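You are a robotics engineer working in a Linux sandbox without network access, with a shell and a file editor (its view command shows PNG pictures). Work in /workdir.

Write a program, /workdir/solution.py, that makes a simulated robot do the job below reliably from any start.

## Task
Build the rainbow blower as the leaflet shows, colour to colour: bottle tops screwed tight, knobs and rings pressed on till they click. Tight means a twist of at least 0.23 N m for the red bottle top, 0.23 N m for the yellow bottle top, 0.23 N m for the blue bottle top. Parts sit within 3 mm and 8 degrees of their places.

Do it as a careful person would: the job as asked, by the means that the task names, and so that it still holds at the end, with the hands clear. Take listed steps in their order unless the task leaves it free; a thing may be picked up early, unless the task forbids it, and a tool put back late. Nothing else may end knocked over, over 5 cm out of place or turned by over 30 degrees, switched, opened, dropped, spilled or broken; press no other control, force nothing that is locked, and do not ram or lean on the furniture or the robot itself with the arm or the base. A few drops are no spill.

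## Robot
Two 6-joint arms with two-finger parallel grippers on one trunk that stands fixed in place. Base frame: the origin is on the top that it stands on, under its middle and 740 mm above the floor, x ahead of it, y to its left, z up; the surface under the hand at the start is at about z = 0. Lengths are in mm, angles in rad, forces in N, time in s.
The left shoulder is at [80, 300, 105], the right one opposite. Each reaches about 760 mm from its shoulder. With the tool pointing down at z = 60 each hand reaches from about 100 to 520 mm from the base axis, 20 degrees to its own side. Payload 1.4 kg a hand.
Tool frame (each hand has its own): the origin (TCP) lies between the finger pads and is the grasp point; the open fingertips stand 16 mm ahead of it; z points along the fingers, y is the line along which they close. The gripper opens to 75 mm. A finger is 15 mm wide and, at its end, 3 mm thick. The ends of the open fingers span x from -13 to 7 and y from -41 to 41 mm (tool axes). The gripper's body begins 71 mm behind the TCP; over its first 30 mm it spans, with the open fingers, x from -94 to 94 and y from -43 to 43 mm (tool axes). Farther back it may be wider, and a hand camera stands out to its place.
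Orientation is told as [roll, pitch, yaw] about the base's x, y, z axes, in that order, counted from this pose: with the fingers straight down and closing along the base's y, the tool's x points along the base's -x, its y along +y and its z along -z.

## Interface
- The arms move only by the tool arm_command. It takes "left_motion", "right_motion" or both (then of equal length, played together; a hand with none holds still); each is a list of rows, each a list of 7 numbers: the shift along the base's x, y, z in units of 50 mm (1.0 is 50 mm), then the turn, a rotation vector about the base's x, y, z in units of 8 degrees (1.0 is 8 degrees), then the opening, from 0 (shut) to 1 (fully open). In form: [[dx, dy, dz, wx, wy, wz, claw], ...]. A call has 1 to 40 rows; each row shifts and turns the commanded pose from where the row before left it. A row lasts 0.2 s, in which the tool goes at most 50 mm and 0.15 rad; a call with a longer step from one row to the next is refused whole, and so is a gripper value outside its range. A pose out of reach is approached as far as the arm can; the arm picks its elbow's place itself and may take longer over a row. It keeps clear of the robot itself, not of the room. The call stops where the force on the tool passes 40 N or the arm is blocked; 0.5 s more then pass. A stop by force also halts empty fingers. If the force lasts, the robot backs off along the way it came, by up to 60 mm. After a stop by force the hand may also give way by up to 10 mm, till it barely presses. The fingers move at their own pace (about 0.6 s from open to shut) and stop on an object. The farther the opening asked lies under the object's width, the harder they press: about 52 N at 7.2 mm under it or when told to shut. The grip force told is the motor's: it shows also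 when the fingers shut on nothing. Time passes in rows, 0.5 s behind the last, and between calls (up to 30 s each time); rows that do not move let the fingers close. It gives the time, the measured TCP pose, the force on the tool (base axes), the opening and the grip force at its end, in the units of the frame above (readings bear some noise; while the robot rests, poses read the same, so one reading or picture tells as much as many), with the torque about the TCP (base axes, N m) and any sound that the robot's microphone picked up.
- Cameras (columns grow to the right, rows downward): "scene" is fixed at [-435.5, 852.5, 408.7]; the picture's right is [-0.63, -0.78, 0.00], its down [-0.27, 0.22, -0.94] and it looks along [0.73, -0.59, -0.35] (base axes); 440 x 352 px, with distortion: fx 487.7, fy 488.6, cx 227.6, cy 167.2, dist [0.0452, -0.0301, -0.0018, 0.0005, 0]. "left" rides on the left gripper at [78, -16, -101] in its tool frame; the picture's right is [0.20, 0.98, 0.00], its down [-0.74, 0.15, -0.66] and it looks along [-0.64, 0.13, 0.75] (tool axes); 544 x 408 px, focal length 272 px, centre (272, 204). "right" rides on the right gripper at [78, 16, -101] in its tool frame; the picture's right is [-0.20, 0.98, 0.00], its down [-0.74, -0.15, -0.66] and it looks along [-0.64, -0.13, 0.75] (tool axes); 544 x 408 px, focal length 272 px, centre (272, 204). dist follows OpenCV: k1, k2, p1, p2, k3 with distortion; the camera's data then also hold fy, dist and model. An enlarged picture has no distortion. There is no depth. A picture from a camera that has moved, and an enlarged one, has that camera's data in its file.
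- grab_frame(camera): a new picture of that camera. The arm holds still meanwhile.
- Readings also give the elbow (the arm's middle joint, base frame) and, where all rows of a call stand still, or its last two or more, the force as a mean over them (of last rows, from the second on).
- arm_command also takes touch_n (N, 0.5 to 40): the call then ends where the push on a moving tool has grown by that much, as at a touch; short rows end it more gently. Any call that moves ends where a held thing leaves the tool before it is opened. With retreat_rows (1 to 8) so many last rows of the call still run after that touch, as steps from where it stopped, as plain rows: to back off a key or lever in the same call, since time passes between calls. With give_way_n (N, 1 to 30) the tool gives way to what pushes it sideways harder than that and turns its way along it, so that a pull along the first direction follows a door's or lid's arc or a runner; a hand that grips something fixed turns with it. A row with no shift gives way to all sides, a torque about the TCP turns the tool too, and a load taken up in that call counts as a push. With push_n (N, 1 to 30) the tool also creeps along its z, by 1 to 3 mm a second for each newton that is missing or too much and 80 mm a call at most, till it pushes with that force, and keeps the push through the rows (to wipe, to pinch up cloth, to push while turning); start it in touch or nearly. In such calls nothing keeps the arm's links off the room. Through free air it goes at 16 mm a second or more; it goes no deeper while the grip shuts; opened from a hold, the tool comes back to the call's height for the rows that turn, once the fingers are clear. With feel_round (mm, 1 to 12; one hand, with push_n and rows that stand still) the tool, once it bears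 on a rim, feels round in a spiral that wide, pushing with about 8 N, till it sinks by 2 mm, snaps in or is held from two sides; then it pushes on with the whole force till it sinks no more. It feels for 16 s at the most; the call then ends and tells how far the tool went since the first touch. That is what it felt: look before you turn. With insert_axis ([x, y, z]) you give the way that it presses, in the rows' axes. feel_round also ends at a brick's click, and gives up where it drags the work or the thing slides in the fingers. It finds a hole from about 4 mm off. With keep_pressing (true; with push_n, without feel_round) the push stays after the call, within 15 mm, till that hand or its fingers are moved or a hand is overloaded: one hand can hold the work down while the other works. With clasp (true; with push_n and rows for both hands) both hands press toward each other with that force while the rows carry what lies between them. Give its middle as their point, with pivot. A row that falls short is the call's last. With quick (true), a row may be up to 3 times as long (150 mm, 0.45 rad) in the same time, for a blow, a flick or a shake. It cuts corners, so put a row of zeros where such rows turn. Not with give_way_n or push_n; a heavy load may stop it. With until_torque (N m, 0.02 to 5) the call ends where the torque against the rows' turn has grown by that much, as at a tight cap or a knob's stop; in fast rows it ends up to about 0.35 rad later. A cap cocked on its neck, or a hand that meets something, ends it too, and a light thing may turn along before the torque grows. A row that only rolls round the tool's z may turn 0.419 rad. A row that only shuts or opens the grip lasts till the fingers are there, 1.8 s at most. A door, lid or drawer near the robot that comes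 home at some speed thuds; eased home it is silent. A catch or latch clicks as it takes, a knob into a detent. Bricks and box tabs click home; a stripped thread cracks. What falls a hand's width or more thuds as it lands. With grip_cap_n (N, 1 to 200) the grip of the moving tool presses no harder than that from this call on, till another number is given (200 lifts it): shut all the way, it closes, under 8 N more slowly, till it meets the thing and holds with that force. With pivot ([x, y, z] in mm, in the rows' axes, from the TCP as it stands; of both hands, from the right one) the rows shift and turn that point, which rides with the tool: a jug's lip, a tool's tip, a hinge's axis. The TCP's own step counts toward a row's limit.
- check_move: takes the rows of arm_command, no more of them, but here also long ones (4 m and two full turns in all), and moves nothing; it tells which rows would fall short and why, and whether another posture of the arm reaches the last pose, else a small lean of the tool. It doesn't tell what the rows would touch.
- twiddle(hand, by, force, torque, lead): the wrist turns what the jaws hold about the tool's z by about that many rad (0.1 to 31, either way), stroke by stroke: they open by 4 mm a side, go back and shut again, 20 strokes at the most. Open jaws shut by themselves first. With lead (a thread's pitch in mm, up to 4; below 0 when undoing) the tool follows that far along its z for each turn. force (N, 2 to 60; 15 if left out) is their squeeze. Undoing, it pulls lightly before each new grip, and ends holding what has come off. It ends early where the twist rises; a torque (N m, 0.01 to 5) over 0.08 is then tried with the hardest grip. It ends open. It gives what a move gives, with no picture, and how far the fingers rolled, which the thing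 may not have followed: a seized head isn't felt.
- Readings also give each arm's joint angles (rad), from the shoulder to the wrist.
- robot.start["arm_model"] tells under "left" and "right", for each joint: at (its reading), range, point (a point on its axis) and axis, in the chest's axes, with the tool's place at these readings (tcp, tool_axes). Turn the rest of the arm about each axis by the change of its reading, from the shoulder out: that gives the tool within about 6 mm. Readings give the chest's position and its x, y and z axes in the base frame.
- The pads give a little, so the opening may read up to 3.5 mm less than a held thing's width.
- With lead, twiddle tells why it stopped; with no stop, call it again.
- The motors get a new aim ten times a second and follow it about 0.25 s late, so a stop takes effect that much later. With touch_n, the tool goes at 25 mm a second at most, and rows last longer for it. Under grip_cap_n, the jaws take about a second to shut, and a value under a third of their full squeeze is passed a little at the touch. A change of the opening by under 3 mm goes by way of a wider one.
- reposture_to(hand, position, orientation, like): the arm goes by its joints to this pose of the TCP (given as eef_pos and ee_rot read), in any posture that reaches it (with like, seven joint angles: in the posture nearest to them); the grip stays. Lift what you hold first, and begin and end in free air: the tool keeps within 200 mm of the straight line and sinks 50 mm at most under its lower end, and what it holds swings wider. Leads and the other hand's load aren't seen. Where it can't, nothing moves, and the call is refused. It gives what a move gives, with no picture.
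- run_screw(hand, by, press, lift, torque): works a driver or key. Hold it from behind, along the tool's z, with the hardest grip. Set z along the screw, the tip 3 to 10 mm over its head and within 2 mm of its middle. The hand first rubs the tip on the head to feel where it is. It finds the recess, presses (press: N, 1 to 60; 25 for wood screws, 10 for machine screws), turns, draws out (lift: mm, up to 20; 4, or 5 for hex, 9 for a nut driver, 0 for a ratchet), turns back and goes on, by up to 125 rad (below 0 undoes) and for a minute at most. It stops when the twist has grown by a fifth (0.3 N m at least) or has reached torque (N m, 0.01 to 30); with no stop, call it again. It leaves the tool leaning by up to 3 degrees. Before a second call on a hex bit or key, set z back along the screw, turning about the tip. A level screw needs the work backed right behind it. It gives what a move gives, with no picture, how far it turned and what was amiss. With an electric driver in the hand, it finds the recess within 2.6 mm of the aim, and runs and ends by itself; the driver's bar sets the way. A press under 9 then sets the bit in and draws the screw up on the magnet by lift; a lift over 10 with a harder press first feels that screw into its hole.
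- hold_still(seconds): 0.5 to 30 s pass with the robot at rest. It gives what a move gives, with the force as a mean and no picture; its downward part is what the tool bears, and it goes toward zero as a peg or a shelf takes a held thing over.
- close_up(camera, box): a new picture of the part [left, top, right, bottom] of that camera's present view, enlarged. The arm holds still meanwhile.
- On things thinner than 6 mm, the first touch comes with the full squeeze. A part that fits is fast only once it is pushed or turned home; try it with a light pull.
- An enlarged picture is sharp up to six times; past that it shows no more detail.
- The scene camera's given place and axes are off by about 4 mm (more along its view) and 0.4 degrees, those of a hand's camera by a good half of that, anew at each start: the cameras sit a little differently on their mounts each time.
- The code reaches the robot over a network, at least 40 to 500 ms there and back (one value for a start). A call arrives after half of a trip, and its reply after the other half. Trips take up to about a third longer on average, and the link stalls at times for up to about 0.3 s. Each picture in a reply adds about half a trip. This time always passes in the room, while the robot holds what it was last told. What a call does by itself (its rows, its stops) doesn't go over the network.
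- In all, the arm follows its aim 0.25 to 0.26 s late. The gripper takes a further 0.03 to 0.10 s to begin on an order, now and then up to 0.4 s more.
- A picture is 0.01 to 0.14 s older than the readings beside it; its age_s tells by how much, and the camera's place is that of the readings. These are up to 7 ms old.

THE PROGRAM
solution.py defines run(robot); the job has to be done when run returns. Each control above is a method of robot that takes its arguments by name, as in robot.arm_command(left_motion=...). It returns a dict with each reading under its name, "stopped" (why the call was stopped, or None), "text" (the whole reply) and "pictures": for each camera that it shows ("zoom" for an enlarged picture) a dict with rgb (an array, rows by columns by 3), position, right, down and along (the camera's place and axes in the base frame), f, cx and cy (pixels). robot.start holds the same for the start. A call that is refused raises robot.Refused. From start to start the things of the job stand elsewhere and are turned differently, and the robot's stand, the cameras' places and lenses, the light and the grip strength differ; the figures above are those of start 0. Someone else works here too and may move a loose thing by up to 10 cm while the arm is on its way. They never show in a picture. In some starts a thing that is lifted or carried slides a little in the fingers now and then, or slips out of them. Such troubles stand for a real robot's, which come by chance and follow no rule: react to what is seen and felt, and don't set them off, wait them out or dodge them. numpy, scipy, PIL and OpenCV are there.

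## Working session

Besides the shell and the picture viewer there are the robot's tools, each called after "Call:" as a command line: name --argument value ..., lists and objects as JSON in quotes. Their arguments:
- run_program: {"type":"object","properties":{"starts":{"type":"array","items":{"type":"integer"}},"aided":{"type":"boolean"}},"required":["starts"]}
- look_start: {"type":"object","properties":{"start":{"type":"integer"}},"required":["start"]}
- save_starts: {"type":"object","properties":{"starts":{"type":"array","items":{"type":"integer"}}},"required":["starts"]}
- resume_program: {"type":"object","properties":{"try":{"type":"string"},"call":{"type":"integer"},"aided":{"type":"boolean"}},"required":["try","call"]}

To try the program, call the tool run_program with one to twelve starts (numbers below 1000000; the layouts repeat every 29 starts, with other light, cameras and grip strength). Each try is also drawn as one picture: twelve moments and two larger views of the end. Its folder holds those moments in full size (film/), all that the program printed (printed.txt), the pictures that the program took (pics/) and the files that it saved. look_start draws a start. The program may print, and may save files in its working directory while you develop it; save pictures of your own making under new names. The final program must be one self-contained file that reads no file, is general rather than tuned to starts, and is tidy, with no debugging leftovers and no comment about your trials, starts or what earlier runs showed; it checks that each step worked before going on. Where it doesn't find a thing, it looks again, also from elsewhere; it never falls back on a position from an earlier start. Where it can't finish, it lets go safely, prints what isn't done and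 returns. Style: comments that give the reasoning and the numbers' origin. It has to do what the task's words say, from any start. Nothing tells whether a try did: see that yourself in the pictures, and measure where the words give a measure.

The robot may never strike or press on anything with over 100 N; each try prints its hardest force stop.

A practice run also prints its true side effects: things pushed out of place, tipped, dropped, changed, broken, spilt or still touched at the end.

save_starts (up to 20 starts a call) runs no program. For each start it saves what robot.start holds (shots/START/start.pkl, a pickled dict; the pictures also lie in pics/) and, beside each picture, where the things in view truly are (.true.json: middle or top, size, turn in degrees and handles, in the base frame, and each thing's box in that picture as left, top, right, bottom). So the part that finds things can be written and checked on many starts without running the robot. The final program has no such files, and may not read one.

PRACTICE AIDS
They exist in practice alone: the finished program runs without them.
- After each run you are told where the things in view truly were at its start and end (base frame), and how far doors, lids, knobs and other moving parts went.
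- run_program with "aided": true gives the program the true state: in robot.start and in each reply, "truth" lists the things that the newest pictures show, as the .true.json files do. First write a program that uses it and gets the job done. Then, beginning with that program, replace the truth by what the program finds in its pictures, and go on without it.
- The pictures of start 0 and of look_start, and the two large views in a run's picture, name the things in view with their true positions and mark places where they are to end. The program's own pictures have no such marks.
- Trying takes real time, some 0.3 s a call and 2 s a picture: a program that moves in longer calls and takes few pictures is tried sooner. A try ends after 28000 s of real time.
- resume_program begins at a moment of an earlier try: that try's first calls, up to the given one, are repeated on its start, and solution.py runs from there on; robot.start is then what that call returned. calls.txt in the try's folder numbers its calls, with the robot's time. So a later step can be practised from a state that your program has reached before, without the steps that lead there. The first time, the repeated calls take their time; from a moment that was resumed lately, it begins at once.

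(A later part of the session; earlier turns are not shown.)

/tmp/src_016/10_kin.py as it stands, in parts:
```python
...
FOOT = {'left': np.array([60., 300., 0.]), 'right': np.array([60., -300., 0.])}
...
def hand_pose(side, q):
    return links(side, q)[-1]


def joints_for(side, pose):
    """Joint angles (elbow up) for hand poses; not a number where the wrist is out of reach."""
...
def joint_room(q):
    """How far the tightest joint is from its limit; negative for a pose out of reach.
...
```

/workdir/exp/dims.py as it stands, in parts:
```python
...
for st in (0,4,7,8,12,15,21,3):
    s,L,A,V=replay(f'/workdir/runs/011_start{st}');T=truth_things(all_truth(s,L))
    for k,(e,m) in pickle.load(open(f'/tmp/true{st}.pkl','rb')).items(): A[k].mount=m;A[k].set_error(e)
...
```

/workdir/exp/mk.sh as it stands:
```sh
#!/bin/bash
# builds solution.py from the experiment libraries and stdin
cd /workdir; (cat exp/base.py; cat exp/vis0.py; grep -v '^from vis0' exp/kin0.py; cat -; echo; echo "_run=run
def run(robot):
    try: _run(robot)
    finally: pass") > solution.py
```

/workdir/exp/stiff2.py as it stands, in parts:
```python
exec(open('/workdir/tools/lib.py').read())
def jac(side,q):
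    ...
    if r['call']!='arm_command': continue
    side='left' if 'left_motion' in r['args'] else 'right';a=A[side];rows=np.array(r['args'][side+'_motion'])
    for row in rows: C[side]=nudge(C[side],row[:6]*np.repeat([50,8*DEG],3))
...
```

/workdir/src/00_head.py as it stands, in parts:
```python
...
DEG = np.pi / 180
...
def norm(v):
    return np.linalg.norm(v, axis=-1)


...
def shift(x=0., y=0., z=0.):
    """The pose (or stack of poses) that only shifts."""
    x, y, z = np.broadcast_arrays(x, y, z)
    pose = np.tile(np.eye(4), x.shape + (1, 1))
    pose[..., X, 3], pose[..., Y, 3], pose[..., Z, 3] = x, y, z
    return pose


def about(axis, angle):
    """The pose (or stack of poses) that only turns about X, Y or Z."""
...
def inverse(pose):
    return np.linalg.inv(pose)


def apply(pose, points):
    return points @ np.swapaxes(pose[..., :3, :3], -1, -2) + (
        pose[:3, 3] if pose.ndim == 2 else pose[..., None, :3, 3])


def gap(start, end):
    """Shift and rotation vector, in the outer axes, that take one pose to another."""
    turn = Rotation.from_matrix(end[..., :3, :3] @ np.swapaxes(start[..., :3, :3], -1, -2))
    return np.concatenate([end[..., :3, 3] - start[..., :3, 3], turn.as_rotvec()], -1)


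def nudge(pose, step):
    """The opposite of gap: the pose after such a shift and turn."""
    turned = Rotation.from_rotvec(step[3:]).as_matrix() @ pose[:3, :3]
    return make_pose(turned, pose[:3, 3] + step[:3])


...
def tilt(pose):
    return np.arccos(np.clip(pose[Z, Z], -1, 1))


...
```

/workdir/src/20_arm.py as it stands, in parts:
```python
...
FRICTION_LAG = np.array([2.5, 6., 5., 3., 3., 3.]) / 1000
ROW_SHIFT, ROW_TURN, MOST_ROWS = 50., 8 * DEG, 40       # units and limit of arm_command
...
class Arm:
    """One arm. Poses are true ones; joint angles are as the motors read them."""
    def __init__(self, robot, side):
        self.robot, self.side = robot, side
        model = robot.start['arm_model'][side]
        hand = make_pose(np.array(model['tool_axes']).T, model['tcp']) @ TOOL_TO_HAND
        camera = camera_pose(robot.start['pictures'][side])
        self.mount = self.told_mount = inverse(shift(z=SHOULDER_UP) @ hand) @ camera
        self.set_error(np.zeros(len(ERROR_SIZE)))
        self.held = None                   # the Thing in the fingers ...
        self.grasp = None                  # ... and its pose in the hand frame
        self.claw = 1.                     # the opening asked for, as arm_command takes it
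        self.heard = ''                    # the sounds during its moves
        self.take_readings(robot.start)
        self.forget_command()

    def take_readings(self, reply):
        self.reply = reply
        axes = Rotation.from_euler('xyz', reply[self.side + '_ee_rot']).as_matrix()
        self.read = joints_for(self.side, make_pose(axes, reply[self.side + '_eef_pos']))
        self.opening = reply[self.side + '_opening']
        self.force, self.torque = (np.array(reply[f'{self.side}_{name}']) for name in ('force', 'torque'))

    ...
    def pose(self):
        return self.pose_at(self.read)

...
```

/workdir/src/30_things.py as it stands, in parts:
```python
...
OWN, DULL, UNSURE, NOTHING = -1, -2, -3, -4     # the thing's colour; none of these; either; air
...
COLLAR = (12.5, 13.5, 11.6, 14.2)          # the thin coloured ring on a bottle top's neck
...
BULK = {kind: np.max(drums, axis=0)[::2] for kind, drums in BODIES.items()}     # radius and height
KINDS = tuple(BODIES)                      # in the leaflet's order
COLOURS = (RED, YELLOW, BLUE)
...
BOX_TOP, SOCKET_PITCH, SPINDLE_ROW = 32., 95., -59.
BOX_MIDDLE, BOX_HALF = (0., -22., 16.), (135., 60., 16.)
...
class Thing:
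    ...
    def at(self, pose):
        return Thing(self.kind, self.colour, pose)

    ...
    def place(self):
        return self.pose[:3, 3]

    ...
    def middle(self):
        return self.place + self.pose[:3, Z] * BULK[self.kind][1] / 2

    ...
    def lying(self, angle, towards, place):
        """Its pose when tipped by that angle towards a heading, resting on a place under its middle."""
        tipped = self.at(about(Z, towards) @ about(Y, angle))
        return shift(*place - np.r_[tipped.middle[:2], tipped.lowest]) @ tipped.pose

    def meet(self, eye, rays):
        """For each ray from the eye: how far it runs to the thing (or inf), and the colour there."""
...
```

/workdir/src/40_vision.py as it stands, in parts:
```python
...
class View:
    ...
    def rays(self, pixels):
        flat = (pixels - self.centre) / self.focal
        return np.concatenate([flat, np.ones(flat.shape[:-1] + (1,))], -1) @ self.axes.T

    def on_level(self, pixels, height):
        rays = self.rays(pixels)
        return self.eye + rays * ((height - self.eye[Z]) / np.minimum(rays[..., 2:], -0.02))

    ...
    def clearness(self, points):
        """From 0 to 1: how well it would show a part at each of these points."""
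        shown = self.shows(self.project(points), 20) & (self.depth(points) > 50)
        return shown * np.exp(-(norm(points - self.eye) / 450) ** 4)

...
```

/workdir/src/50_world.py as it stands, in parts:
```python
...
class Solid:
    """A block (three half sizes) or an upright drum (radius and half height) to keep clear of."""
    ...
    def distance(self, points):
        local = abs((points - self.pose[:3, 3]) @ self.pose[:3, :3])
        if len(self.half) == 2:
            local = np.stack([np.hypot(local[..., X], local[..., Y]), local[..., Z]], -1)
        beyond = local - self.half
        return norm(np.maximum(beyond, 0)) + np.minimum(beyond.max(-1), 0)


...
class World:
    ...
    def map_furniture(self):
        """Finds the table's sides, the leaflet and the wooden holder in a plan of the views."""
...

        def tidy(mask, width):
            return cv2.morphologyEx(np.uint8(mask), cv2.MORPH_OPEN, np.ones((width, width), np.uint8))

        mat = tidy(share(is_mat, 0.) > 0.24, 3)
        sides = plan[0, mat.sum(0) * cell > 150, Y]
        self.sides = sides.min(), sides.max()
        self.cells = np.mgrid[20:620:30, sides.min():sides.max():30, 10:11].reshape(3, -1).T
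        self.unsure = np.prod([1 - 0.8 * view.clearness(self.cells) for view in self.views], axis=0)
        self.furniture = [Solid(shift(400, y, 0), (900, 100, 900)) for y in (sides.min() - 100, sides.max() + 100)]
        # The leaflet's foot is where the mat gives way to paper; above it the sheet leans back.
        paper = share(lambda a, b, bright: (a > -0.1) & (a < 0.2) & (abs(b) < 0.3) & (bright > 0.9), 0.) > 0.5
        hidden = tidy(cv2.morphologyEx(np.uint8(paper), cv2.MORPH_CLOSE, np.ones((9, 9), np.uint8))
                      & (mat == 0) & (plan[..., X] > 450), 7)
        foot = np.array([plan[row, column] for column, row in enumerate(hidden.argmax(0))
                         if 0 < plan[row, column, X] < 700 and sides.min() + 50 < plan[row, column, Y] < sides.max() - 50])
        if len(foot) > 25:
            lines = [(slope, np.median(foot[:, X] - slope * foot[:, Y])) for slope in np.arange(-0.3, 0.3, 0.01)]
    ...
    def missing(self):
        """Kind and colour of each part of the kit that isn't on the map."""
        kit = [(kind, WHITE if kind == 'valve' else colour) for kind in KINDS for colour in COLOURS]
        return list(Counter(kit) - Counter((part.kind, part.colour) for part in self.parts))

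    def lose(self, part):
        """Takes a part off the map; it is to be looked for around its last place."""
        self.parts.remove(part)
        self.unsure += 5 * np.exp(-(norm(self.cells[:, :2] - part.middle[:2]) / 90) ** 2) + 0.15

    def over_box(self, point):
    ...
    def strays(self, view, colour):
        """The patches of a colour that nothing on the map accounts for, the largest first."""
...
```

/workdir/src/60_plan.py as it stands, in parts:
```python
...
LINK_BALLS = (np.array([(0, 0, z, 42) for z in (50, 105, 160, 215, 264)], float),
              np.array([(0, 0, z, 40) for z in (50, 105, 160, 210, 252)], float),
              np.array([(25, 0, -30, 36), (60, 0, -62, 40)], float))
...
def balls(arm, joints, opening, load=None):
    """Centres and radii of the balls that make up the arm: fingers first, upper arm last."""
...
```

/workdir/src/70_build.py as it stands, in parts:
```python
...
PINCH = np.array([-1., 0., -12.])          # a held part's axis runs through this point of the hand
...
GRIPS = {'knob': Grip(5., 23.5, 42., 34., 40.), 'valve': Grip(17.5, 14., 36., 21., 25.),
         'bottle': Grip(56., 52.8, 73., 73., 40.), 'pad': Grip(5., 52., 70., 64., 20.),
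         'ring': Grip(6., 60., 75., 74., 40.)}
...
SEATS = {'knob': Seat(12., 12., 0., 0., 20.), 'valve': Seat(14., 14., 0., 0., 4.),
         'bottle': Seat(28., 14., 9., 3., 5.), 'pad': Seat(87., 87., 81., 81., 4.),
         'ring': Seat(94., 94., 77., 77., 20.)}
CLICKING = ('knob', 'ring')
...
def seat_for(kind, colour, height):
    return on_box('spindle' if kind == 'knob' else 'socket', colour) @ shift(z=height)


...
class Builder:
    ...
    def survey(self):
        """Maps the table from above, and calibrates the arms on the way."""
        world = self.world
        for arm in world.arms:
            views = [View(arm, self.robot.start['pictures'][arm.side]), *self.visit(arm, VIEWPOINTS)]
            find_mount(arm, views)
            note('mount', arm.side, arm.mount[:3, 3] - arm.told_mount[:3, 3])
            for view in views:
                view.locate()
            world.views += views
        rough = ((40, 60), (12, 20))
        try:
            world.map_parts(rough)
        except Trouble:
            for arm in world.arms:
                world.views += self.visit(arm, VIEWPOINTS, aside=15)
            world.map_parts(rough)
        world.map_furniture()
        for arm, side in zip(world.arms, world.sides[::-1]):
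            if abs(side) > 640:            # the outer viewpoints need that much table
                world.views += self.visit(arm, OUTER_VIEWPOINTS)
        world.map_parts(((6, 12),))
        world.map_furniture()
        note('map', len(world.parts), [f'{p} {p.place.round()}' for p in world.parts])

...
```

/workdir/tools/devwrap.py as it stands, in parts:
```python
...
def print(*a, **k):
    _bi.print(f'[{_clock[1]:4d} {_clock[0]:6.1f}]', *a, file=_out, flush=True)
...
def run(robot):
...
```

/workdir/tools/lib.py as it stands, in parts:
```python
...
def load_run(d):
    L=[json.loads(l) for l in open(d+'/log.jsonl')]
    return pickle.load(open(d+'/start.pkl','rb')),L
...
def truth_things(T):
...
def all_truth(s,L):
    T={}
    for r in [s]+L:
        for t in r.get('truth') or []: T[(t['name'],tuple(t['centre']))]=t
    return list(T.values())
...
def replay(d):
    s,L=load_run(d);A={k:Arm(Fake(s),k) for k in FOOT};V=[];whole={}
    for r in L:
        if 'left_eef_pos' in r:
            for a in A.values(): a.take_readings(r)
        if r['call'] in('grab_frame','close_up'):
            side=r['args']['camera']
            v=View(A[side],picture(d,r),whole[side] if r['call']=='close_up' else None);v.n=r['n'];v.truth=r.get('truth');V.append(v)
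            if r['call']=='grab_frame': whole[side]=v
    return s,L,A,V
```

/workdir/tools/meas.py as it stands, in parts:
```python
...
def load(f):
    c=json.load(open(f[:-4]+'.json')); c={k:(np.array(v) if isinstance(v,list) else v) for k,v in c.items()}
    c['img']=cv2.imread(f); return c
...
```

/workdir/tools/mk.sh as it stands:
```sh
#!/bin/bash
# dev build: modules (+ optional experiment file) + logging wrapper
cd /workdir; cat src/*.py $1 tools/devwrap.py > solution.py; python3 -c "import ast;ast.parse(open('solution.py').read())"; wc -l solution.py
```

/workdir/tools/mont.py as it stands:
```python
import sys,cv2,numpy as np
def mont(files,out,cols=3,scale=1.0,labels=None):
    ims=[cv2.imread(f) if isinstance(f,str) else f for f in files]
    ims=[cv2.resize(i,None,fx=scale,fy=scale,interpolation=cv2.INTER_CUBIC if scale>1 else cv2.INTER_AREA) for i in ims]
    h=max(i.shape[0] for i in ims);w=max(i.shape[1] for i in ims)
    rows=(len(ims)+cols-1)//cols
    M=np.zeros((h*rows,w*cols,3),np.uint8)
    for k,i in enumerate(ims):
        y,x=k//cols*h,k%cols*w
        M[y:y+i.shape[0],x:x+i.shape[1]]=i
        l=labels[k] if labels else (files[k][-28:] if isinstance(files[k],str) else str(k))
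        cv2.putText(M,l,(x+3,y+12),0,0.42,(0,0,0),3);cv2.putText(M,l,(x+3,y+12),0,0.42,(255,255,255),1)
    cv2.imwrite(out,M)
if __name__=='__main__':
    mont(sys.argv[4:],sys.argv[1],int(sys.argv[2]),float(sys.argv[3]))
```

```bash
        self.lower(arm, shift(*rest[:3, 3]), max(arm.force[Z], 0) + 3)
        self.let_go(arm)
        part.pose = shift(*(part.place - rest[:3, 3])[:2]) @ rest

    def free_hands(self):
        """After a trouble: finds out what the hands still hold, puts that down and lifts them."""
        for arm in self.world.arms:
            part = arm.held
            if part:
                arm.set_fingers(0)
                part.pose = arm.pose @ arm.grasp
                if arm.opening < GRIPS[part.kind].width - 6:
                    note('dropped', str(part), part.place, arm.opening)
                    arm.held = None
                    self.world.lose(part)
                elif part.seat is not None:
                    self.let_go(arm)
                else:
                    self.rise(arm, 30 * (part.lowest < 130))
                    self.put_aside(arm)
            if arm.claw == 0:
                arm.set_fingers(GRIPS[part.kind].release if part else FULL_OPENING)
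            if self.planner.room(arm, arm.read[None], arm.opening)[0] < 10:
                self.rise(arm, HOVER)

    def put_aside(self, arm):
        """Sets the held part down nearby: upright if the arm can, else as it is held."""
        part = arm.held
        spots = self.planner.spots(part, part.place, 8)
        rests = [shift(*spot) for spot in spots]
        rests += [part.lying(90 * DEG, towards, spot) for spot in spots[:3] for towards in TURNS[::6]]
        for rest in rests:
            if self.puts(arm, part, arm.grasp, rest, False)[1].min() < 12:
                return self.set_down(arm, rest)
        raise Trouble(f'there is nowhere to put the {part}')

    # ----- Joining -----

    def line_up(self, arm, colour, height, within):
        """Measures part and seat in one picture, and brings the part that high over the seat.

        Gives the seat's pose, or None if either has moved so far that a new stance is needed."""
        part, view = arm.held, self.world.look(arm)
        if not self.check_grasp(arm, view):
            raise Trouble(f'the {part} has slid far in the fingers')
        seat = self.box_in(view) @ seat_for(part.kind, colour, 0)
        off = inverse(seat) @ arm.pose @ arm.grasp
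        note('off', off[:3, 3], tilt(off) / DEG)
        aim = stood_at(arm.pose @ arm.grasp, seat @ shift(z=height)) @ inverse(arm.grasp)
        down = arm.joints_at(shift(z=SEATS[part.kind].rest - height) @ aim)[None]
        if (norm(off[:2, 3]) > 20 or tilt(off) > 8 * DEG or joint_room(down)[0] < 0.01
                or self.planner.room(arm, down, arm.opening)[0] < -4):
            return None
        arm.settle(aim, arm.grasp[:3, 3], within, 2.5)
        return seat

    def join(self, arm, colour):
        """Puts the held part into its seat."""
        part, levels = arm.held, SEATS[arm.held.kind]
        inside, arm.heard = (levels.rim + levels.rest) / 2, ''
        for _ in range(4):
            self.carry(arm, self.world.box.pose @ seat_for(part.kind, colour, levels.rest), True)
            seat = self.line_up(arm, colour, levels.clear + 6, 1.5)
            seat = seat if seat is None else self.line_up(arm, colour, levels.rim + 3, 0.7)
            if seat is not None:
                height = self.lower(arm, seat, np.clip(arm.force[Z], 0, 2) + min(levels.push, 6.))
                if height > inside and 'snap' not in arm.heard:
                    # It stands on the rim, a millimetre or two off.
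                    arm.play([], rest=2, push_n=8, feel_round=3, insert_axis=[0, 0, -1])
                    height = (inverse(seat) @ arm.pose @ arm.grasp)[Z, 3]
                    note('felt', (inverse(seat) @ arm.pose @ arm.grasp)[:3, 3], arm.force, arm.heard, arm.reply['stopped'], arm.reply['text'][-300:])
                if height < inside or 'snap' in arm.heard:
                    part.seat = seat_for(part.kind, colour, levels.rest)
                    if part.kind == 'bottle':
                        self.turned[colour] = 0.
                    return
            self.rise(arm, BOX_TOP + levels.clear + 18 - (arm.pose @ arm.grasp)[Z, 3])
        raise Trouble(f'the {part} does not go into its seat')

    def drive_home(self, arm):
        """Presses or screws on the held part in its seat, lets go, and checks it."""
        part, levels = arm.held, SEATS[arm.held.kind]
        if part.kind == 'bottle':
            home = self.screw(arm)
        else:
            self.lower(arm, self.world.box.pose @ part.seat, levels.push)
            # A catch takes at about 5 N, so one that bears the full push in silence has taken before.
            home = part.kind not in CLICKING or 'snap' in arm.heard or arm.force[Z] > levels.push
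        self.let_go(arm)
        self.world.move_box(self.world.box.pose)
        if home:
            self.confirm(arm, part)

    def confirm(self, arm, part):
        """Looks whether a part that has been let go sits in its place."""
        view = self.world.look(arm)
        part.seat[Z, 3] = BOX_TOP + SEATS[part.kind].home
        seat = self.box_in(view) @ part.seat
        seen = self.world.sight(view, part, [seat @ shift(z=height) for height in (0, 5, 10)], SEATED)
        if seen is None:
            self.world.lose(part)
            raise Trouble(f'the {part} is not seen in its place')
        off = inverse(seat) @ seen
        note('confirm', off[:3, 3], tilt(off) / DEG)
        if norm(off[:3, 3]) > 2.5 or tilt(off) > 6 * DEG:       # the task's limits, less the fit's doubt
            part.seat, part.pose = None, seen
            raise Trouble(f'the {part} sits {norm(off[:3, 3]):.0f} mm and {tilt(off) / DEG:.0f} degrees off')
        part.fast = True

    def screw(self, arm):
        """One clockwise stroke on the held bottle top, as far as the wrist gets; True if it is tight."""
        part, turned, tight = arm.held, self.turned, False
        colour = part.colour
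        # Well past the thread's end without a twist, the box may be turning along: press harder,
        # and look again after a short stroke.
        push = SCREW_PUSH + 8 * (turned[colour] > THREAD + 30 * DEG)
        end = max(THREAD + 35 * DEG, turned[colour] + 20 * DEG)
        arm.press(np.clip(push - arm.force[Z], 0, push))
        for _ in range(40):
            # Once seated, the twist grows by up to 0.15 N m a degree.
            near_end = turned[colour] > THREAD - 55 * DEG
            step = np.interp(arm.torque[Z], [0.15, 0.22, 0.35], [6, 3, 1.5]) * DEG if near_end else 30 * DEG
            # The hand can't know the thread's axis exactly, so it gives way to side loads (the arm
            # has about 3 N/mm and 60 N m/rad there), and keeps up its push.
            ease = np.r_[0.25 * arm.force[:2], np.clip(0.7 * (arm.force[Z] - push), -3, 3),
                         0.012 * arm.torque[:2], 0]
            poses = [nudge(arm.pose @ arm.grasp @ about(Z, -step * share) @ inverse(arm.grasp), ease * share)
                     for share in np.linspace(0, 1, 4 if near_end else 6)[1:]]
            path = arm.joints_at(np.array(poses))
            free = joint_room(path) > 0.04
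            free[free] = self.planner.room(arm, path[free], FULL_OPENING, (part,)) > 2 if free.any() else []
            path = path[np.cumprod(free) > 0]
            if not len(path) or turned[colour] > end:
                break
            before = arm.pose
            arm.follow(path, rest=3 if near_end else 2, until_torque=0.4)
            turned[colour] -= gap(before, arm.pose)[5]
            note('turn', round(turned[colour] / DEG), (arm.pose @ arm.grasp)[:3, 3] - self.world.box.pose[:3] @ part.seat[:, 3], arm.force, arm.torque, arm.reply['stopped'] or '')
            tight = arm.torque[Z] > TIGHT or bool(arm.reply['stopped'])
            if tight or not free.all():
                break
        levels = SEATS['bottle']
        part.seat[Z, 3] = BOX_TOP + max(levels.home, levels.rest - PITCH * turned[colour] / (2 * np.pi))
        if tight and turned[colour] < THREAD - 120 * DEG:
            raise Trouble(f'the {part} binds after {turned[colour] / DEG:.0f} degrees')
        return tight

    def regrip(self, part):
        """The best way to take a part in its seat: for a bottle top, that with the longest stroke."""
        moves = []
        for arm in self.world.arms:
            away = norm(arm.pose[:3, 3] - part.place) > 200
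            for lean in LEANS[1:-1]:
                grasp = grasp_for(part.kind, lean)
                hands, cost = self.puts(arm, part, grasp, part.pose, True)
                moves.append(Move(cost.min() + 6 * (lean - 15 * DEG) ** 2 + 0.7 * away, arm, grasp,
                                  hands[cost.argmin()]))
        move = cheapest(moves)
        if not np.isfinite(move.cost):
            raise Trouble(f'neither arm can get at the {part}')
        note('regrip', move.cost, move.arm.side, round(tilt(move.grasp) / DEG))
        return move

    # ----- The job -----

    def seated(self, kind, colour):
        """The part that is in that place, fast or not, or None."""
        levels, place = SEATS[kind], seat_for(kind, colour, 0)
        for part in self.world.parts:
            if part.kind == kind and part.colour in (colour, WHITE):
                off = inverse(place) @ (inverse(self.world.box.pose) @ part.pose if part.seat is None else part.seat)
                if norm(off[:2, 3]) < 5 and off[Z, 3] < (levels.rim + levels.rest) / 2 and tilt(off) < 8 * DEG:
                    part.seat = place @ shift(z=max(off[Z, 3], levels.home))
                    return part
        return None

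    def is_done(self, kind, colour):
        part = self.seated(kind, colour)
        return part is not None and part.fast

    def advance(self, kind, colour):
        """One more move towards having that part fast in that colour's place."""
        part = self.seated(kind, colour)
        part, move = (part, self.regrip(part)) if part else self.choose(kind, colour)
        if not self.grip(part, move):
            return
        move.arm.heard = ''
        if part.seat is None:
            self.rise(move.arm, 25)
            if move.relay is not None:
                return self.set_down(move.arm, move.relay)
            self.join(move.arm, colour)
        self.drive_home(move.arm)

    def fit(self, kind, colour):
        """Works at one part till it is fast, or four things have gone wrong."""
        note('STEP', kind, COLOUR_NAMES[colour])
        self.planner.shunned, troubles = [], 0
        for _ in range(16):                # a bottle top takes up to eight strokes
            if self.is_done(kind, colour) or troubles == 4:
                break
            try:
                if troubles:
                    self.free_hands()
                self.search()
                self.advance(kind, colour)
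            except Trouble as trouble:
                print(f'TROUBLE {COLOUR_NAMES[colour]} {kind}: {trouble}')
                self.planner.shunned += self.planner.latest
                troubles += 1

    def withdraw(self):
        """Leaves both hands empty and clear of everything."""
        for _ in range(3):
            try:
                self.free_hands()
                for arm in self.world.arms:
                    self.park(arm)
                return
            except Trouble as trouble:
                print(f'TROUBLE Withdrawing: {trouble}')
        for arm in self.world.arms:
            if arm.held:                   # no planned way is left: straight down, by feel
                arm.heard = ''
                self.lower(arm, np.eye(4), max(arm.force[Z], 0) + 4)
                self.let_go(arm)

    def build(self):
        """Goes through the leaflet's steps; a step that can't be finished is the last."""
        self.survey()
        for kind in KINDS:
            for colour in 2 * COLOURS:     # what fails gets a second turn, when there is more room
                if not self.is_done(kind, colour):
                    self.fit(kind, colour)
                    if not self.is_done(kind, colour):
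                        self.withdraw()
            if not all(self.is_done(kind, colour) for colour in COLOURS):
                break
        self.withdraw()


def run(robot):
    builder = Builder(robot)
    try:
        builder.build()
    except Trouble as trouble:
        print(f'TROUBLE Stopped: {trouble}')
    undone = [f'{COLOUR_NAMES[colour]} {kind}' for kind in KINDS for colour in COLOURS
              if not builder.is_done(kind, colour)]
    print('Not done: ' + ', '.join(undone) if undone else 'The blower is built.')
E
python3 - <<'E'
p='/workdir/tools/devwrap.py';s=open(p).read()
s=s.replace("""            t = _time.time(); r = getattr""","""            if _clock[1] > 1300 or _time.time() - s.t0 > 3300: raise RuntimeError('dev budget')
            t = _time.time(); r = getattr""")
s=s.replace("s._f = open('log.jsonl', 'w')","s._f = open('log.jsonl', 'w'); s.t0 = _time.time()")
s=s.replace("l[14:].strip()[:90]","l[14:].strip().replace('TROUBLE ', '')[:70]").replace("[:700]","[:300]")
open(p,'w').write(s)
E
tools/mk.sh; python3 -m pyflakes solution.py 2>&1 | head
```

```text
2056 solution.py
python3.13: No module named pyflakes
```

```bash
cd /workdir; cat > tools/fake.py <<'E'
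"""Crude offline stand-in for crash-testing the logic: python3 tools/fake.py START [drop-chance] [move-chance] [seed]"""
exec(open('/workdir/tools/lib.py').read())
import time,copy
from scipy.spatial.transform import Rotation as Ro
st=sys.argv[1];DROP=float(sys.argv[2]) if len(sys.argv)>2 else 0;MOVE=float(sys.argv[3]) if len(sys.argv)>3 else 0
rng=np.random.default_rng(int(sys.argv[4]) if len(sys.argv)>4 else 0)
d=sorted(glob.glob(f'/workdir/runs/011_start{st}'))[0];S,L=load_run(d)
T=[]
for t in truth_things(all_truth(S,L)):
    if hasattr(t,'t') and t.t['tilt']>5: t.pose=t.lying(t.t['tilt']*DEG,rng.uniform(0,6.3),np.r_[t.t['centre'][:2],0])
    if not any(u.kind==t.kind and norm(u.place-t.place)<9 for u in T): T.append(t)
BOX=[t for t in T if t.kind=='box'][0]
for t in T: t.turn=0;t.on=None
RGB={0:(200,45,40),1:(215,175,35),2:(45,85,165),3:(215,215,215),DULL:(65,62,68),UNSURE:(130,135,130)}
find_mount=lambda *a:None
class R:
    class Refused(Exception): pass
    def __init__(s):
        s.start=copy.deepcopy(S);s.A={k:Arm(s,k) for k in FOOT};s.n=0
        s.cmd={k:hand_pose(k,a.read) for k,a in s.A.items()};s.hand=dict(s.cmd);s.open={k:75. for k in FOOT};s.held={k:None for k in FOOT};s.F={k:0 for k in FOOT};s.Tq={k:0 for k in FOOT}
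        for k in FOOT: s.start['pictures'][k]=s.render(k)
    def render(s,k,box=(0,0,544,408)):
        cam=s.hand[k]@s.A[k].told_mount;z=544/(box[2]-box[0]);f=272*z;c=(np.array([272,204])-box[:2])*z
        px=np.dstack(np.meshgrid(np.arange(544)+.5,np.arange(408)+.5));rays=np.dstack([(px-c)/f,np.ones((408,544))])@cam[:3,:3].T;eye=cam[:3,3]
        g=eye+rays*(-eye[2]/np.minimum(rays[...,2:],-1e-3));im=np.where(((g[...,0]>-30)&(g[...,0]<720)&(abs(g[...,1])<720))[...,None],(95,118,118),(90,70,60)).astype(np.float32);D=np.full((408,544),np.inf)
        for t in T:
            C=apply(inverse(cam)@t.pose,np.array([(x,y,h) for x in(-t.radius,t.radius) for y in(-t.radius,t.radius) for h in(0,t.tubes[:,5].max())]))
            if C[:,2].max()<10: continue
            u=C[:,:2]/np.maximum(C[:,2:],5)*f+c;lo=np.int32(np.clip(u.min(0),0,[544,408]));hi=np.int32(np.clip(u.max(0)+1,0,[544,408]));sl=np.s_[lo[1]:hi[1],lo[0]:hi[0]]
            if (hi<=lo).any(): continue
            q=t
            if t.kind=='bottle': q=t.at(t.pose);q.tubes=np.vstack([q.tubes,(0,0,*COLLAR,t.colour)]) if tilt(t.pose)>1 else q.tubes
            r,col=q.meet(eye,rays[sl].reshape(-1,3));r=r.reshape(D[sl].shape);col=col.reshape(r.shape);m=r<D[sl];D[sl][m]=r[m]
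            if t.kind=='valve': col[:]=3
            for cc,v in RGB.items(): im[sl][m&(col==cc)]=v
        return dict(rgb=np.uint8(cv2.GaussianBlur(im,(0,0),.7)),position=eye.tolist(),right=cam[:3,0].tolist(),down=cam[:3,1].tolist(),along=cam[:3,2].tolist(),f=f,cx=c[0],cy=c[1])
    def grab_frame(s,camera): s.n+=1;return dict(pictures={camera:s.render(camera)})
    def close_up(s,camera,box): s.n+=1;return dict(pictures={'zoom':s.render(camera,box)})
    def floor(s,t,pose):
        if t.on is not None: return BOX_TOP+SEATS[t.kind].rest-(min(t.turn,725)/120 if t.kind=='bottle' else 0)
        return -t.at(shift(z=-pose[2,3])@pose).lowest
    def arm_command(s,**kw):
        s.n+=1;k='left' if 'left_motion' in kw else 'right';stop=None;heard=None;rows=np.array(kw[k+'_motion']);assert 1<=len(rows)<=40
        for row in rows:
            assert norm(row[:3])<=1.0001 and norm(row[3:6])*8*DEG<=.1501,row
            old=s.hand[k];s.cmd[k]=nudge(s.cmd[k],row[:6]*np.repeat([50,8*DEG],3));h=s.cmd[k].copy();t=s.held[k];s.F[k]=s.Tq[k]=0
            if t is None:
                s.open[k]=row[6]*75
                if row[6]==0:
                    for u in T:
                        g=inverse(h)@u.pose
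                        if u.kind!='box' and norm(apply(g,np.c_[np.zeros((9,2)),np.linspace(0,BULK[u.kind][1],9)])-PINCH).min()<7 and (u.on is None or not any(w.on==u.on and KINDS.index(w.kind)>KINDS.index(u.kind) for w in T if w.on)):
                            s.held[k]=u;s.g=shift(y=-g[1,3])@g;s.open[k]=GRIPS[u.kind].width-1
            elif row[6]>0: s.held[k]=None;s.open[k]=row[6]*75;t.pose=shift(z=s.floor(t,t.pose)-t.place[2])@t.pose
            else:
                p=h@s.g;t.on=None
                for c in COLOURS:
                    if norm((inverse(BOX.pose@seat_for(t.kind,c,0))@p)[:2,3])<2.5: t.on=(t.kind=='knob',c)
                pen=max(0,s.floor(t,p)-p[2,3]);h=shift(z=pen)@h;s.F[k]=.85*pen
                if t.on and pen>0:
                    if t.kind=='bottle': t.turn-=gap(old,h)[5]/DEG;s.Tq[k]=.05+max(0,t.turn-720)*.05
                    elif t.kind in CLICKING and s.F[k]>5 and not t.turn: t.turn=1;heard='snap'
                t.pose=h@s.g
                if norm(row[:3])>.3 and t.lowest>25 and t.on is None and rng.random()<DROP:
                    for _ in range(99):
                        pl=np.r_[t.place[:2]+rng.normal(0,35,2),0];b=abs(apply(inverse(BOX.pose),pl)-BOX_MIDDLE)
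                        if (b[0]>185 or b[1]>110) and all(norm((u.middle-pl)[:2])>80 for u in T if u is not t): break
                    t.pose=t.lying({'bottle':90,'valve':rng.choice([0,104]),'knob':rng.choice([0,90])}.get(t.kind,0)*DEG,rng.uniform(0,6.3),pl);print('FAKE drop',t,t.place.round(),round(tilt(t.pose)/DEG))
                    s.held[k]=None;s.open[k]=0;stop=f'stopped in row 1 ({k} hand): the held thing left the tool';s.hand[k]=s.cmd[k]=h;break
            s.hand[k]=h
        if s.n>60 and len(rows)>8 and rng.random()<MOVE:
            t=min((u for u in T if u.on is None and u not in s.held.values() and (u.kind!='box' or rng.random()<.5)),key=lambda u:norm(u.place-s.hand[k][:3,3]))
            for _ in range(99):
                m=shift(*rng.uniform(-70,70,2));c=(m@t.pose)[:3,3];B=m@BOX.pose if t is BOX else BOX.pose;free=[u for u in T if u.kind!='box' and u.on is None]
                if all((abs(apply(inverse(B),c if u is t else u.place)-BOX_MIDDLE)[:2]>[165,90]).any() for u in free) and (t is BOX or all(norm((u.place-c)[:2])>70 for u in free if u is not t)) and 100<c[0]<540:
                    for u in [t]+[u for u in T if t is BOX and u.on]: u.pose=m@u.pose
                    print('FAKE move',t,m[:2,3].round());break
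        r=dict(stopped=stop,heard=heard,text='')
        for k in FOOT: r.update({k+'_eef_pos':s.hand[k][:3,3].tolist(),k+'_ee_rot':Ro.from_matrix(s.hand[k][:3,:3]).as_euler('xyz').tolist(),k+'_opening':s.open[k],k+'_force':[0,0,s.F[k]],k+'_torque':[0,0,s.Tq[k]]})
        return r
r=R();t0=time.time();_n=note
def note(*a):
    if a[0] not in('trim','settle','lower','turn','sight','box','off','gripped','map','mount'): _n(r.n,round(time.time()-t0),*a)
run(r);print(r.n,time.time()-t0)
E
(timeout 570 python3 tools/fake.py 15 > /tmp/f15.txt 2>&1 &  timeout 570 python3 tools/fake.py 8 0.03 0.1 > /tmp/f8.txt 2>&1; wait); tail -n 40 /tmp/f15.txt | cut -c1-200;  echo; tail -n 40 /tmp/f8.txt | cut -c1-200
```

```text
  . 52 17 peek right 28.77 [-1.4, -0.24, 1.86, 1.17, 0.0, 1.83]
  . 54 17 peek left 27.02 [1.4, -0.24, 1.86, 1.17, -0.0, -1.83]
  . 57 17 peek right 18.32 [-0.7, 0.48, 1.04, 1.27, -0.0, -0.0]
  . 60 18 peek left 14.8 [0.7, 0.48, 1.04, 1.27, 0.0, 0.0]
  . 63 18 peek right 11.86 [-1.75, -0.24, 1.86, 1.17, 0.0, -1.83]
  . 66 18 peek left 11.08 [1.75, -0.24, 1.86, 1.17, -0.0, 1.83]
  . 69 18 peek right 10.53 [1.4, 0.22, 1.41, 1.17, -0.0, -1.83]
  . 73 23 anyhow red bottle top [(2.09, 90, 26), (2.09, 90, 26), (2.07, 90, 27), (2.06, 90, 27), (1.99, 90, 27)] [[-0.64, -0.76, 0.0], [394.18, 39.14, 26.28]]
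  . 73 23 choose 5.34 right 30 [272.96, -258.93, 0.03] None
  . 106 25 confirm [0.08, -0.09, 0.11] 0.27
  . 106 25 STEP knob yellow
  . 106 26 choose 5.04 right 15 [198.05, -118.04, 0.02] None
  . 146 29 confirm [-0.34, -1.15, 0.14] 0.46
  . 146 29 STEP knob blue
  . 146 29 choose 4.58 right 15 [301.93, -191.91, 0.05] None
TROUBLE blue knob: the right hand is held up short of its aim
  . 183 31 choose 5.1 right 8 [276.64, -137.07, 0.0] None
  . 211 33 confirm [0.03, 0.07, 0.13] 0.95
  . 211 33 STEP valve red
  . 211 34 choose 4.04 left 15 [299.08, 308.88, -0.04] None
  . 251 36 confirm [-0.2, -0.5, 0.18] 0.43
  . 251 36 STEP valve yellow
  . 251 36 choose 4.23 left 15 [474.94, 321.85, -0.0] None
TROUBLE yellow valve: the left hand is held up short of its aim
  . 282 39 choose 4.85 left 8 [376.92, 125.68, 0.0] None
TROUBLE yellow valve: the left hand is held up short of its aim
  . 313 42 choose 4.87 left 15 [377.06, 125.71, 0.0] None
TROUBLE yellow valve: the left hand is held up short of its aim
  . 324 43 choose 5.29 right 22 [377.06, 125.71, 0.0] None
TROUBLE yellow valve: the right hand is held up short of its aim
  . 336 44 STEP valve blue
  . 336 44 choose 4.52 left 15 [377.06, 125.71, 0.0] None
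  . 367 47 confirm [-0.77, 0.89, -0.18] 0.27
  . 367 47 STEP valve yellow
TROUBLE yellow valve: neither arm can get it to its place
TROUBLE yellow valve: neither arm can get it to its place
TROUBLE yellow valve: neither arm can get it to its place
TROUBLE yellow valve: neither arm can get it to its place
Not done: yellow valve, red bottle, yellow bottle, blue bottle, red pad, yellow pad, blue pad, red ring, yellow ring, blue ring
368 47.75223779678345

  File "/workdir/tools/fake.py", line 84, in <module>
    run(r);print(r.n,time.time()-t0)
    ~~~^^^
  File "/tmp/all.py", line 2009, in run
    builder.build()
    ~~~~~~~~~~~~~^^
  File "/tmp/all.py", line 1998, in build
    self.fit(kind, colour)
    ~~~~~~~~^^^^^^^^^^^^^^
  File "/tmp/all.py", line 1970, in fit
    self.advance(kind, colour)
    ~~~~~~~~~~~~^^^^^^^^^^^^^^
  File "/tmp/all.py", line 1956, in advance
    self.join(move.arm, colour)
    ~~~~~~~~~^^^^^^^^^^^^^^^^^^
  File "/tmp/all.py", line 1826, in join
    self.carry(arm, self.world.box.pose @ seat_for(part.kind, colour, levels.rest), True)
    ~~~~~~~~~~^^^^^^^^^^^^^^^^^^^^^^^^^^^^^^^^^^^^^^^^^^^^^^^^^^^^^^^^^^^^^^^^^^^^^^^^^^^
  File "/tmp/all.py", line 1732, in carry
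    self.go(arm, shift(z=seat.clear - seat.rest + 18 if joining else 25) @ hands[cost.argmin()])
    ~~~~~~~^^^^^^^^^^^^^^^^^^^^^^^^^^^^^^^^^^^^^^^^^^^^^^^^^^^^^^^^^^^^^^^^^^^^^^^^^^^^^^^^^^^^^
  File "/tmp/all.py", line 1674, in go
    arm.travel(self.planner.route(arm, arm.joints_at(pose)))
    ~~~~~~~~~~^^^^^^^^^^^^^^^^^^^^^^^^^^^^^^^^^^^^^^^^^^^^^^
  File "/tmp/all.py", line 287, in travel
    self.play(np.repeat(corners, 2, axis=0))       # a row's pause keeps each corner from being cut
    ~~~~~~~~~^^^^^^^^^^^^^^^^^^^^^^^^^^^^^^^
  File "/tmp/all.py", line 262, in play
    self.take_readings(self.robot.arm_command(**{self.side + '_motion': rows}, **options))
                       ~~~~~~~~~~~~~~~~~~~~~~^^^^^^^^^^^^^^^^^^^^^^^^^^^^^^^^^^^^^^^^^^^^
  File "/workdir/tools/fake.py", line 67, in arm_command
    if (b[0]>185 or b[1]>110) and all(norm((u.middle-pl)[:2])>80 for u in T if u is not t): break
                                  ~~~^^^^^^^^^^^^^^^^^^^^^^^^^^^^^^^^^^^^^^^^^^^^^^^^^^^^^
  File "/workdir/tools/fake.py", line 67, in <genexpr>
    if (b[0]>185 or b[1]>110) and all(norm((u.middle-pl)[:2])>80 for u in T if u is not t): break
                                            ^^^^^^^^
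  File "/tmp/all.py", line 431, in middle
    return self.place + self.pose[:3, Z] * BULK[self.kind][1] / 2
                                           ~~~~^^^^^^^^^^^
KeyError: 'box'
```

```bash
cd /workdir; cat > tools/sub.py <<'E'
def sub(p,*pairs):
    p='/workdir/'+p;s=open(p).read()
    for a,b in zip(pairs[::2],pairs[1::2]):
        assert s.count(a)==1,(p,a,s.count(a))
        s=s.replace(a,b)
    open(p,'w').write(s)
E
python3 - <<'E'
exec(open('/workdir/tools/sub.py').read())
sub('tools/fake.py',"h=s.cmd[k].copy();t=s.held[k]","qc=joints_for(k,s.cmd[k]);s.q[k]=np.clip(s.q[k],qc-FRICTION_LAG,qc+FRICTION_LAG);h=hand_pose(k,s.q[k]);t=s.held[k]",
"s.hand=dict(s.cmd);","s.hand=dict(s.cmd);s.q={k:a.read for k,a in s.A.items()};",
"for u in T if u is not t): break\n                    t.pose","for u in T if u is not t and u is not BOX): break\n                    t.pose",
"r=R();","r=R();print([f'{t} {t.place.round()}' for t in T]);")
sub('src/50_world.py',
"""        self.unsure += 5 * np.exp(-(norm(self.cells[:, :2] - part.middle[:2]) / 90) ** 2) + 0.15
""","""        self.suspect(part.middle, 90)

    def suspect(self, place, radius):
        self.unsure += 5 * np.exp(-(norm(self.cells[:, :2] - place[:2]) / radius) ** 2)

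    def suspect_strays(self):
        \"\"\"Leads the search to where the views show a missing part's colour.\"\"\"
        for colour in {colour for _, colour in self.missing()}:
            for view in self.views:
                for patch in self.strays(view, colour):
                    self.suspect(view.on_level(patch.mean(0), 25.), 50)
""",
"""        self.unsure = np.prod([1 - 0.8 * view.clearness(self.cells) for view in self.views], axis=0)
""","""        self.unsure = 0.1 + np.prod([1 - 0.8 * view.clearness(self.cells) for view in self.views], axis=0)
""")
sub('src/70_build.py',"""        world.map_furniture()
        note('map'""","""        world.map_furniture()
        world.suspect_strays()
        note('map'""")
E
(timeout 570 python3 tools/fake.py 15 > /tmp/f15.txt 2>&1 &  timeout 570 python3 tools/fake.py 8 0.03 0.1 > /tmp/f8.txt 2>&1; wait); grep -v confirm /tmp/f15.txt | cut -c1-600 | head -50;  echo; grep -vE "confirm|STEP" /tmp/f8.txt | tail -n 50| cut -c1-160
```

```text
['air box [264.  79.   0.]', 'check valve [299. 309.   0.]', 'red terry pad [ 201. -231.    0.]', 'check valve [475. 322.   0.]', 'yellow terry pad [ 396. -107.    0.]', 'check valve [132. 256.   0.]', 'blue terry pad [135. -69.   0.]', 'red bottle top [394.  39.  26.]', 'red clamp ring [379. 314.   0.]', 'yellow knob [ 198. -118.    0.]', 'yellow bottle top [107.  78.   0.]', 'yellow clamp ring [ 50. 487.   0.]', 'blue knob [ 302. -192.    0.]', 'blue bottle top [462. 413.   0.]', 'blue clamp ring [204. 383.   0.]', 'red knob [ 273. -259.    0.]']
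  . 52 16 STEP knob red
  . 52 16 peek left 746.83 [-0.7, 0.22, 1.41, 1.17, -0.0, -0.61]
  . 55 20 anyhow red bottle top [(2.09, 90, 27), (2.08, 90, 27), (2.08, 90, 27), (2.08, 90, 27), (1.99, 90, 27)] [[-0.64, -0.77, 0.0], [393.84, 39.64, 27.0]]
  . 55 21 choose 5.34 right 30 [272.98, -258.91, 0.04] None
  . 83 23 STEP knob yellow
  . 83 23 choose 5.04 right 15 [197.98, -118.01, 0.01] None
  . 110 27 STEP knob blue
  . 110 27 choose 4.58 right 15 [302.0, -191.96, 0.02] None
  . 137 30 STEP valve red
  . 137 30 choose 4.04 left 15 [298.99, 308.97, -0.04] None
  . 165 33 STEP valve yellow
  . 165 33 choose 4.23 left 15 [474.91, 321.89, -0.04] None
  . 192 36 STEP valve blue
TROUBLE blue valve: neither arm can get it to its place
TROUBLE blue valve: neither arm can get it to its place
TROUBLE blue valve: neither arm can get it to its place
TROUBLE blue valve: neither arm can get it to its place
  . 193 36 STEP valve blue
TROUBLE blue valve: neither arm can get it to its place
TROUBLE blue valve: neither arm can get it to its place
TROUBLE blue valve: neither arm can get it to its place
TROUBLE blue valve: neither arm can get it to its place
Not done: blue valve, red bottle, yellow bottle, blue bottle, red pad, yellow pad, blue pad, red ring, yellow ring, blue ring
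193 36.758843183517456

['air box [322.  50.   0.]', 'check valve [140. 364.   0.]', 'red terry pad [162. -17.   0.]', 'check valve [ 72. 140.   0.]', 'yellow terry pad [ 255. -164.   
  . 52 18 peek left 377.66 [-0.35, -0.02, 1.67, 1.14, 0.0, -0.61]
  . 55 23 anyhow yellow bottle top [(1.98, 32, 8), (1.98, 32, 8), (1.97, 32, 8), (1.97, 32, 8), (1.51, 148, 114)] [[-0.34, -0.41, 0.85], [396.13, 174.07, 7.87]]
  . 55 23 choose 4.76 right 22 [467.76, -223.03, 0.01] None
FAKE drop red knob [ 450. -255.   12.] 90
TROUBLE red knob: the right arm stopped in row 1 (right hand): the held thing left the tool
  . 67 24 dropped red knob [485.17, -209.99, 103.86] 0.0
  . 68 24 peek left 180.2 [-0.7, 0.22, 1.41, 1.17, -0.0, 0.61]
FAKE move yellow bottle top [-45.  51.]
  . 72 30 anyhow red knob [(2.0, 90, 12), (1.99, 90, 12), (1.88, 59, 7), (1.86, 123, 17), (1.85, 59, 6)] [[1.0, 0.02, -0.0], [450.28, -254.83, 11.98]]
TROUBLE red knob: neither arm can get it to its place
TROUBLE red knob: neither arm can get it to its place
TROUBLE red knob: neither arm can get it to its place
  . 73 68 choose 4.5 right 15 [402.83, -166.07, 0.0] None
FAKE drop yellow knob [426. -72.  12.] 90
TROUBLE yellow knob: the right arm stopped in row 1 (right hand): the held thing left the tool
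  . 84 69 dropped yellow knob [371.23, -54.95, 67.74] 0.0
  . 85 69 peek right 172.84 [0.7, -0.02, 1.67, 1.14, -0.0, -0.0]
  . 88 74 anyhow yellow knob [(1.99, 90, 12), (1.98, 90, 12), (1.98, 90, 12), (1.8, 91, 12), (1.79, 90, 12)] [[-0.74, -0.67, -0.0], [426.05, -71.73, 12.06]]
TROUBLE yellow knob: neither arm can get it to its place
TROUBLE yellow knob: neither arm can get it to its place
TROUBLE yellow knob: neither arm can get it to its place
  . 89 101 choose 4.81 right 15 [181.95, -102.11, 0.02] None
TROUBLE red knob: neither arm can get it to its place
TROUBLE red knob: neither arm can get it to its place
TROUBLE red knob: neither arm can get it to its place
TROUBLE red knob: neither arm can get it to its place
TROUBLE yellow knob: neither arm can get it to its place
TROUBLE yellow knob: neither arm can get it to its place
TROUBLE yellow knob: neither arm can get it to its place
TROUBLE yellow knob: neither arm can get it to its place
Not done: red knob, yellow knob, red valve, yellow valve, blue valve, red bottle, yellow bottle, blue bottle, red pad, yellow pad, blue pad, red ring, yellow ri
117 193.1812493801117
```

```bash
cd /workdir; cat > exp/selfc.py <<'E'

def run(robot):
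    arm = Arm(robot, 'left'); rng = np.random.default_rng(1); n = 0
    f = open('probe.jsonl', 'w')
    while n < 700:
        r, a = rng.uniform(60, 200), rng.uniform(-100, 100) * DEG
        pose = shift(60 + r * np.cos(a), 300 + r * np.sin(a), rng.uniform(15, 80)) @ about(Z, rng.uniform(0, 6.3)) @ about(Y, -rng.uniform(-30, 45) * DEG)
        q = joints_for('left', np.array([pose, shift(z=60) @ pose]))
        if joint_room(q).min() < 0.05: continue
        op = rng.choice([36., 72.])
        c, rad = balls(arm, q[:1], op); own = len(rad) - sum(map(len, LINK_BALLS))
        d = (Solid(shift(60, 300, 75), (52, 75)).distance(c[0, :own]) - rad[:own]).min()
        if not -25 < d < 22: continue
        mid = np.linspace(arm.read, q[1], 8)
        P = hand_pose('left', np.vstack([mid, q[:1]]))
        rows = [s + [op / 75] for s in (gap(P[:-1], P[1:]) / np.repeat([ROW_SHIFT, ROW_TURN], 3)).tolist()]
        t = robot._r.check_move(left_motion=rows)['text']; n += 1
        f.write(_json.dumps(dict(q=q[0].tolist(), op=op, d=d, t=t)) + '\n'); f.flush()
E
tools/mk.sh exp/selfc.py; python3 - <<'E'
import glob,json,numpy as np
out=[]
for d in glob.glob('/workdir/shots/*'):
    T={}
    for f in glob.glob(d+'/pics/*.true.json'):
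        j=json.load(open(f))
        for t in (j if isinstance(j,list) else j.get('things',[])): T[t['name'],tuple(t['centre'])]=t
    for (n,c) in T:
        r=min(np.hypot(c[0]-60,c[1]-y) for y in (300,-300))
        if r<135: out.append((round(r),d.split('/')[-1],n,c))
print(len(glob.glob('/workdir/shots/*')))
for o in sorted(out): print(o)
E
```

```text
2085 solution.py
22
(84, '15', 'check valve', (132.0, 256.0, 14.0))
(102, '8', 'check valve', (140.0, 364.0, 14.0))
(107, '19', 'red tap knob', (160.0, -261.0, 10.0))
(113, '7', 'blue bottle top', (172.0, -314.0, 42.0))
(116, '0', 'red bottle top', (174.0, 278.0, 42.0))
(119, '21', 'blue tap knob', (56.0, -181.0, 10.0))
(122, '12', 'check valve', (93.0, 183.0, 14.0))
(126, '3', 'red terry pad', (160.0, -377.0, 7.0))
(126, '4', 'yellow terry pad', (185.0, -286.0, 7.0))
(128, '14', 'yellow bottle top', (182.0, -261.0, 42.0))
(129, '4', 'blue clamp ring', (181.0, 256.0, 11.0))
(134, '4', 'red terry pad', (115.0, -178.0, 7.0))
```

Call:
run_program --starts '[15]' --aided true

```text
start 15: the program ran to its end; ended at 224 s after 700 calls; force stops 0; side effects: none; picture: runs/017_start15/film.png
truly, at the start (base frame, mm): air box middle [242.0, 69.0, 23.0], turned -91.0 degrees; check valve middle [299.0, 309.0, 14.0], turned -107.0 degrees; red terry pad middle [201.0, -231.0, 7.0], turned 86.0 degrees; check valve middle [475.0, 322.0, 14.0], turned 34.0 degrees; yellow terry pad middle [396.0, -107.0, 7.0], turned 158.0 degrees; check valve middle [132.0, 256.0, 14.0], turned -26.0 degrees; blue terry pad middle [135.0, -69.0, 7.0], turned -100.0 degrees; red bottle top middle [367.0, 7.0, 26.0], turned 145.0 degrees; red clamp ring middle [379.0, 314.0, 11.0], turned -74.0 degrees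; yellow tap knob middle [198.0, -118.0, 10.0], turned 150.0 degrees; yellow bottle top middle [107.0, 78.0, 42.0], turned 139.0 degrees; yellow clamp ring middle [50.0, 487.0, 11.0], turned 66.0 degrees; blue tap knob middle [302.0, -192.0, 10.0], turned 58.0 degrees; blue bottle top middle [462.0, 413.0, 42.0], turned -63.0 degrees; blue clamp ring middle [204.0, 383.0, 11.0], turned -18.0 degrees; bottle top holder middle [414.0, 131.0, 11.0], turned -80.0 degrees
truly, at the end (base frame, mm): air box middle [242.0, 69.0, 23.0], turned -91.0 degrees; check valve middle [299.0, 309.0, 14.0], turned -107.0 degrees; red terry pad middle [201.0, -231.0, 7.0], turned 86.0 degrees; check valve middle [475.0, 322.0, 14.0], turned 34.0 degrees; yellow terry pad middle [396.0, -107.0, 7.0], turned 158.0 degrees; check valve middle [132.0, 256.0, 14.0], turned -26.0 degrees; blue terry pad middle [135.0, -69.0, 7.0], turned -100.0 degrees; red bottle top middle [367.0, 7.0, 26.0], turned 145.0 degrees; red clamp ring middle [379.0, 314.0, 11.0], turned -74.0 degrees; yellow tap knob middle [198.0, -118.0, 10.0], turned 150.0 degrees; yellow bottle top middle [107.0, 78.0, 42.0], turned 139.0 degrees; yellow clamp ring middle [50.0, 487.0, 11.0], turned 66.0 degrees; blue tap knob middle [302.0, -192.0, 10.0], turned 58.0 degrees; blue bottle top middle [462.0, 413.0, 42.0], turned -63.0 degrees; blue clamp ring middle [204.0, 383.0, 11.0], turned -18.0 degrees; bottle top holder middle [414.0, 131.0, 11.0], turned -80.0 degrees

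real 266 cpu 2 sim 0 calls 0
```

```bash
cd /workdir; cat > /tmp/t.py <<'E'
exec(open('/workdir/tools/lib.py').read())
import re,collections
P=[json.loads(l) for l in open('/workdir/runs/017_start15/probe.jsonl')]
C=collections.Counter(re.sub(r'[-\d.]+','#',p['t'])[:260] for p in P)
for k,v in C.most_common(6): print(v,k)
print([p['t'] for p in P if 'short' in p['t']][:2])
E
python3 /tmp/t.py; python3 tools/mont.py view/a.png 2 1 runs/016_start10/p2580.png runs/016_start10/p2881.png  runs/011_start15/p0006.png runs/011_start15/p0008.png
```

```text
195 left hand would fall short: row # (row #: the arm would meet the robot's body; short by # mm and # rad; no clear posture reaches the last pose from here; it does with the tool turned by [#, #, #] rad about the base axes)
156 left hand would fall short: row #, # (row #: the arm would meet the robot's body; short by # mm and # rad; no clear posture reaches the last pose from here)
147 every row is in reach
91 left hand would fall short: row #, # (row #: the arm would meet the robot's body; short by # mm and # rad; no clear posture reaches the last pose from here; it does with the tool turned by [#, #, #] rad about the base axes)
89 left hand would fall short: row # (row #: the arm would meet the robot's body; short by # mm and # rad; no clear posture reaches the last pose from here)
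10 left hand would fall short: row #, #, # (row #: the arm would meet the robot's body; short by # mm and # rad; no clear posture reaches the last pose from here)
["left hand would fall short: row 8 (row 8: the arm would meet the robot's body; short by 51.0 mm and 0.0 rad; no clear posture reaches the last pose from here)", "left hand would fall short: row 7, 8 (row 7: the arm would meet the robot's body; short by 17.0 mm and 0.07 rad; no clear posture reaches the last pose from here; it does with the tool turned by [0.244, 0.0, 0.105] rad about the base axes)"]
```

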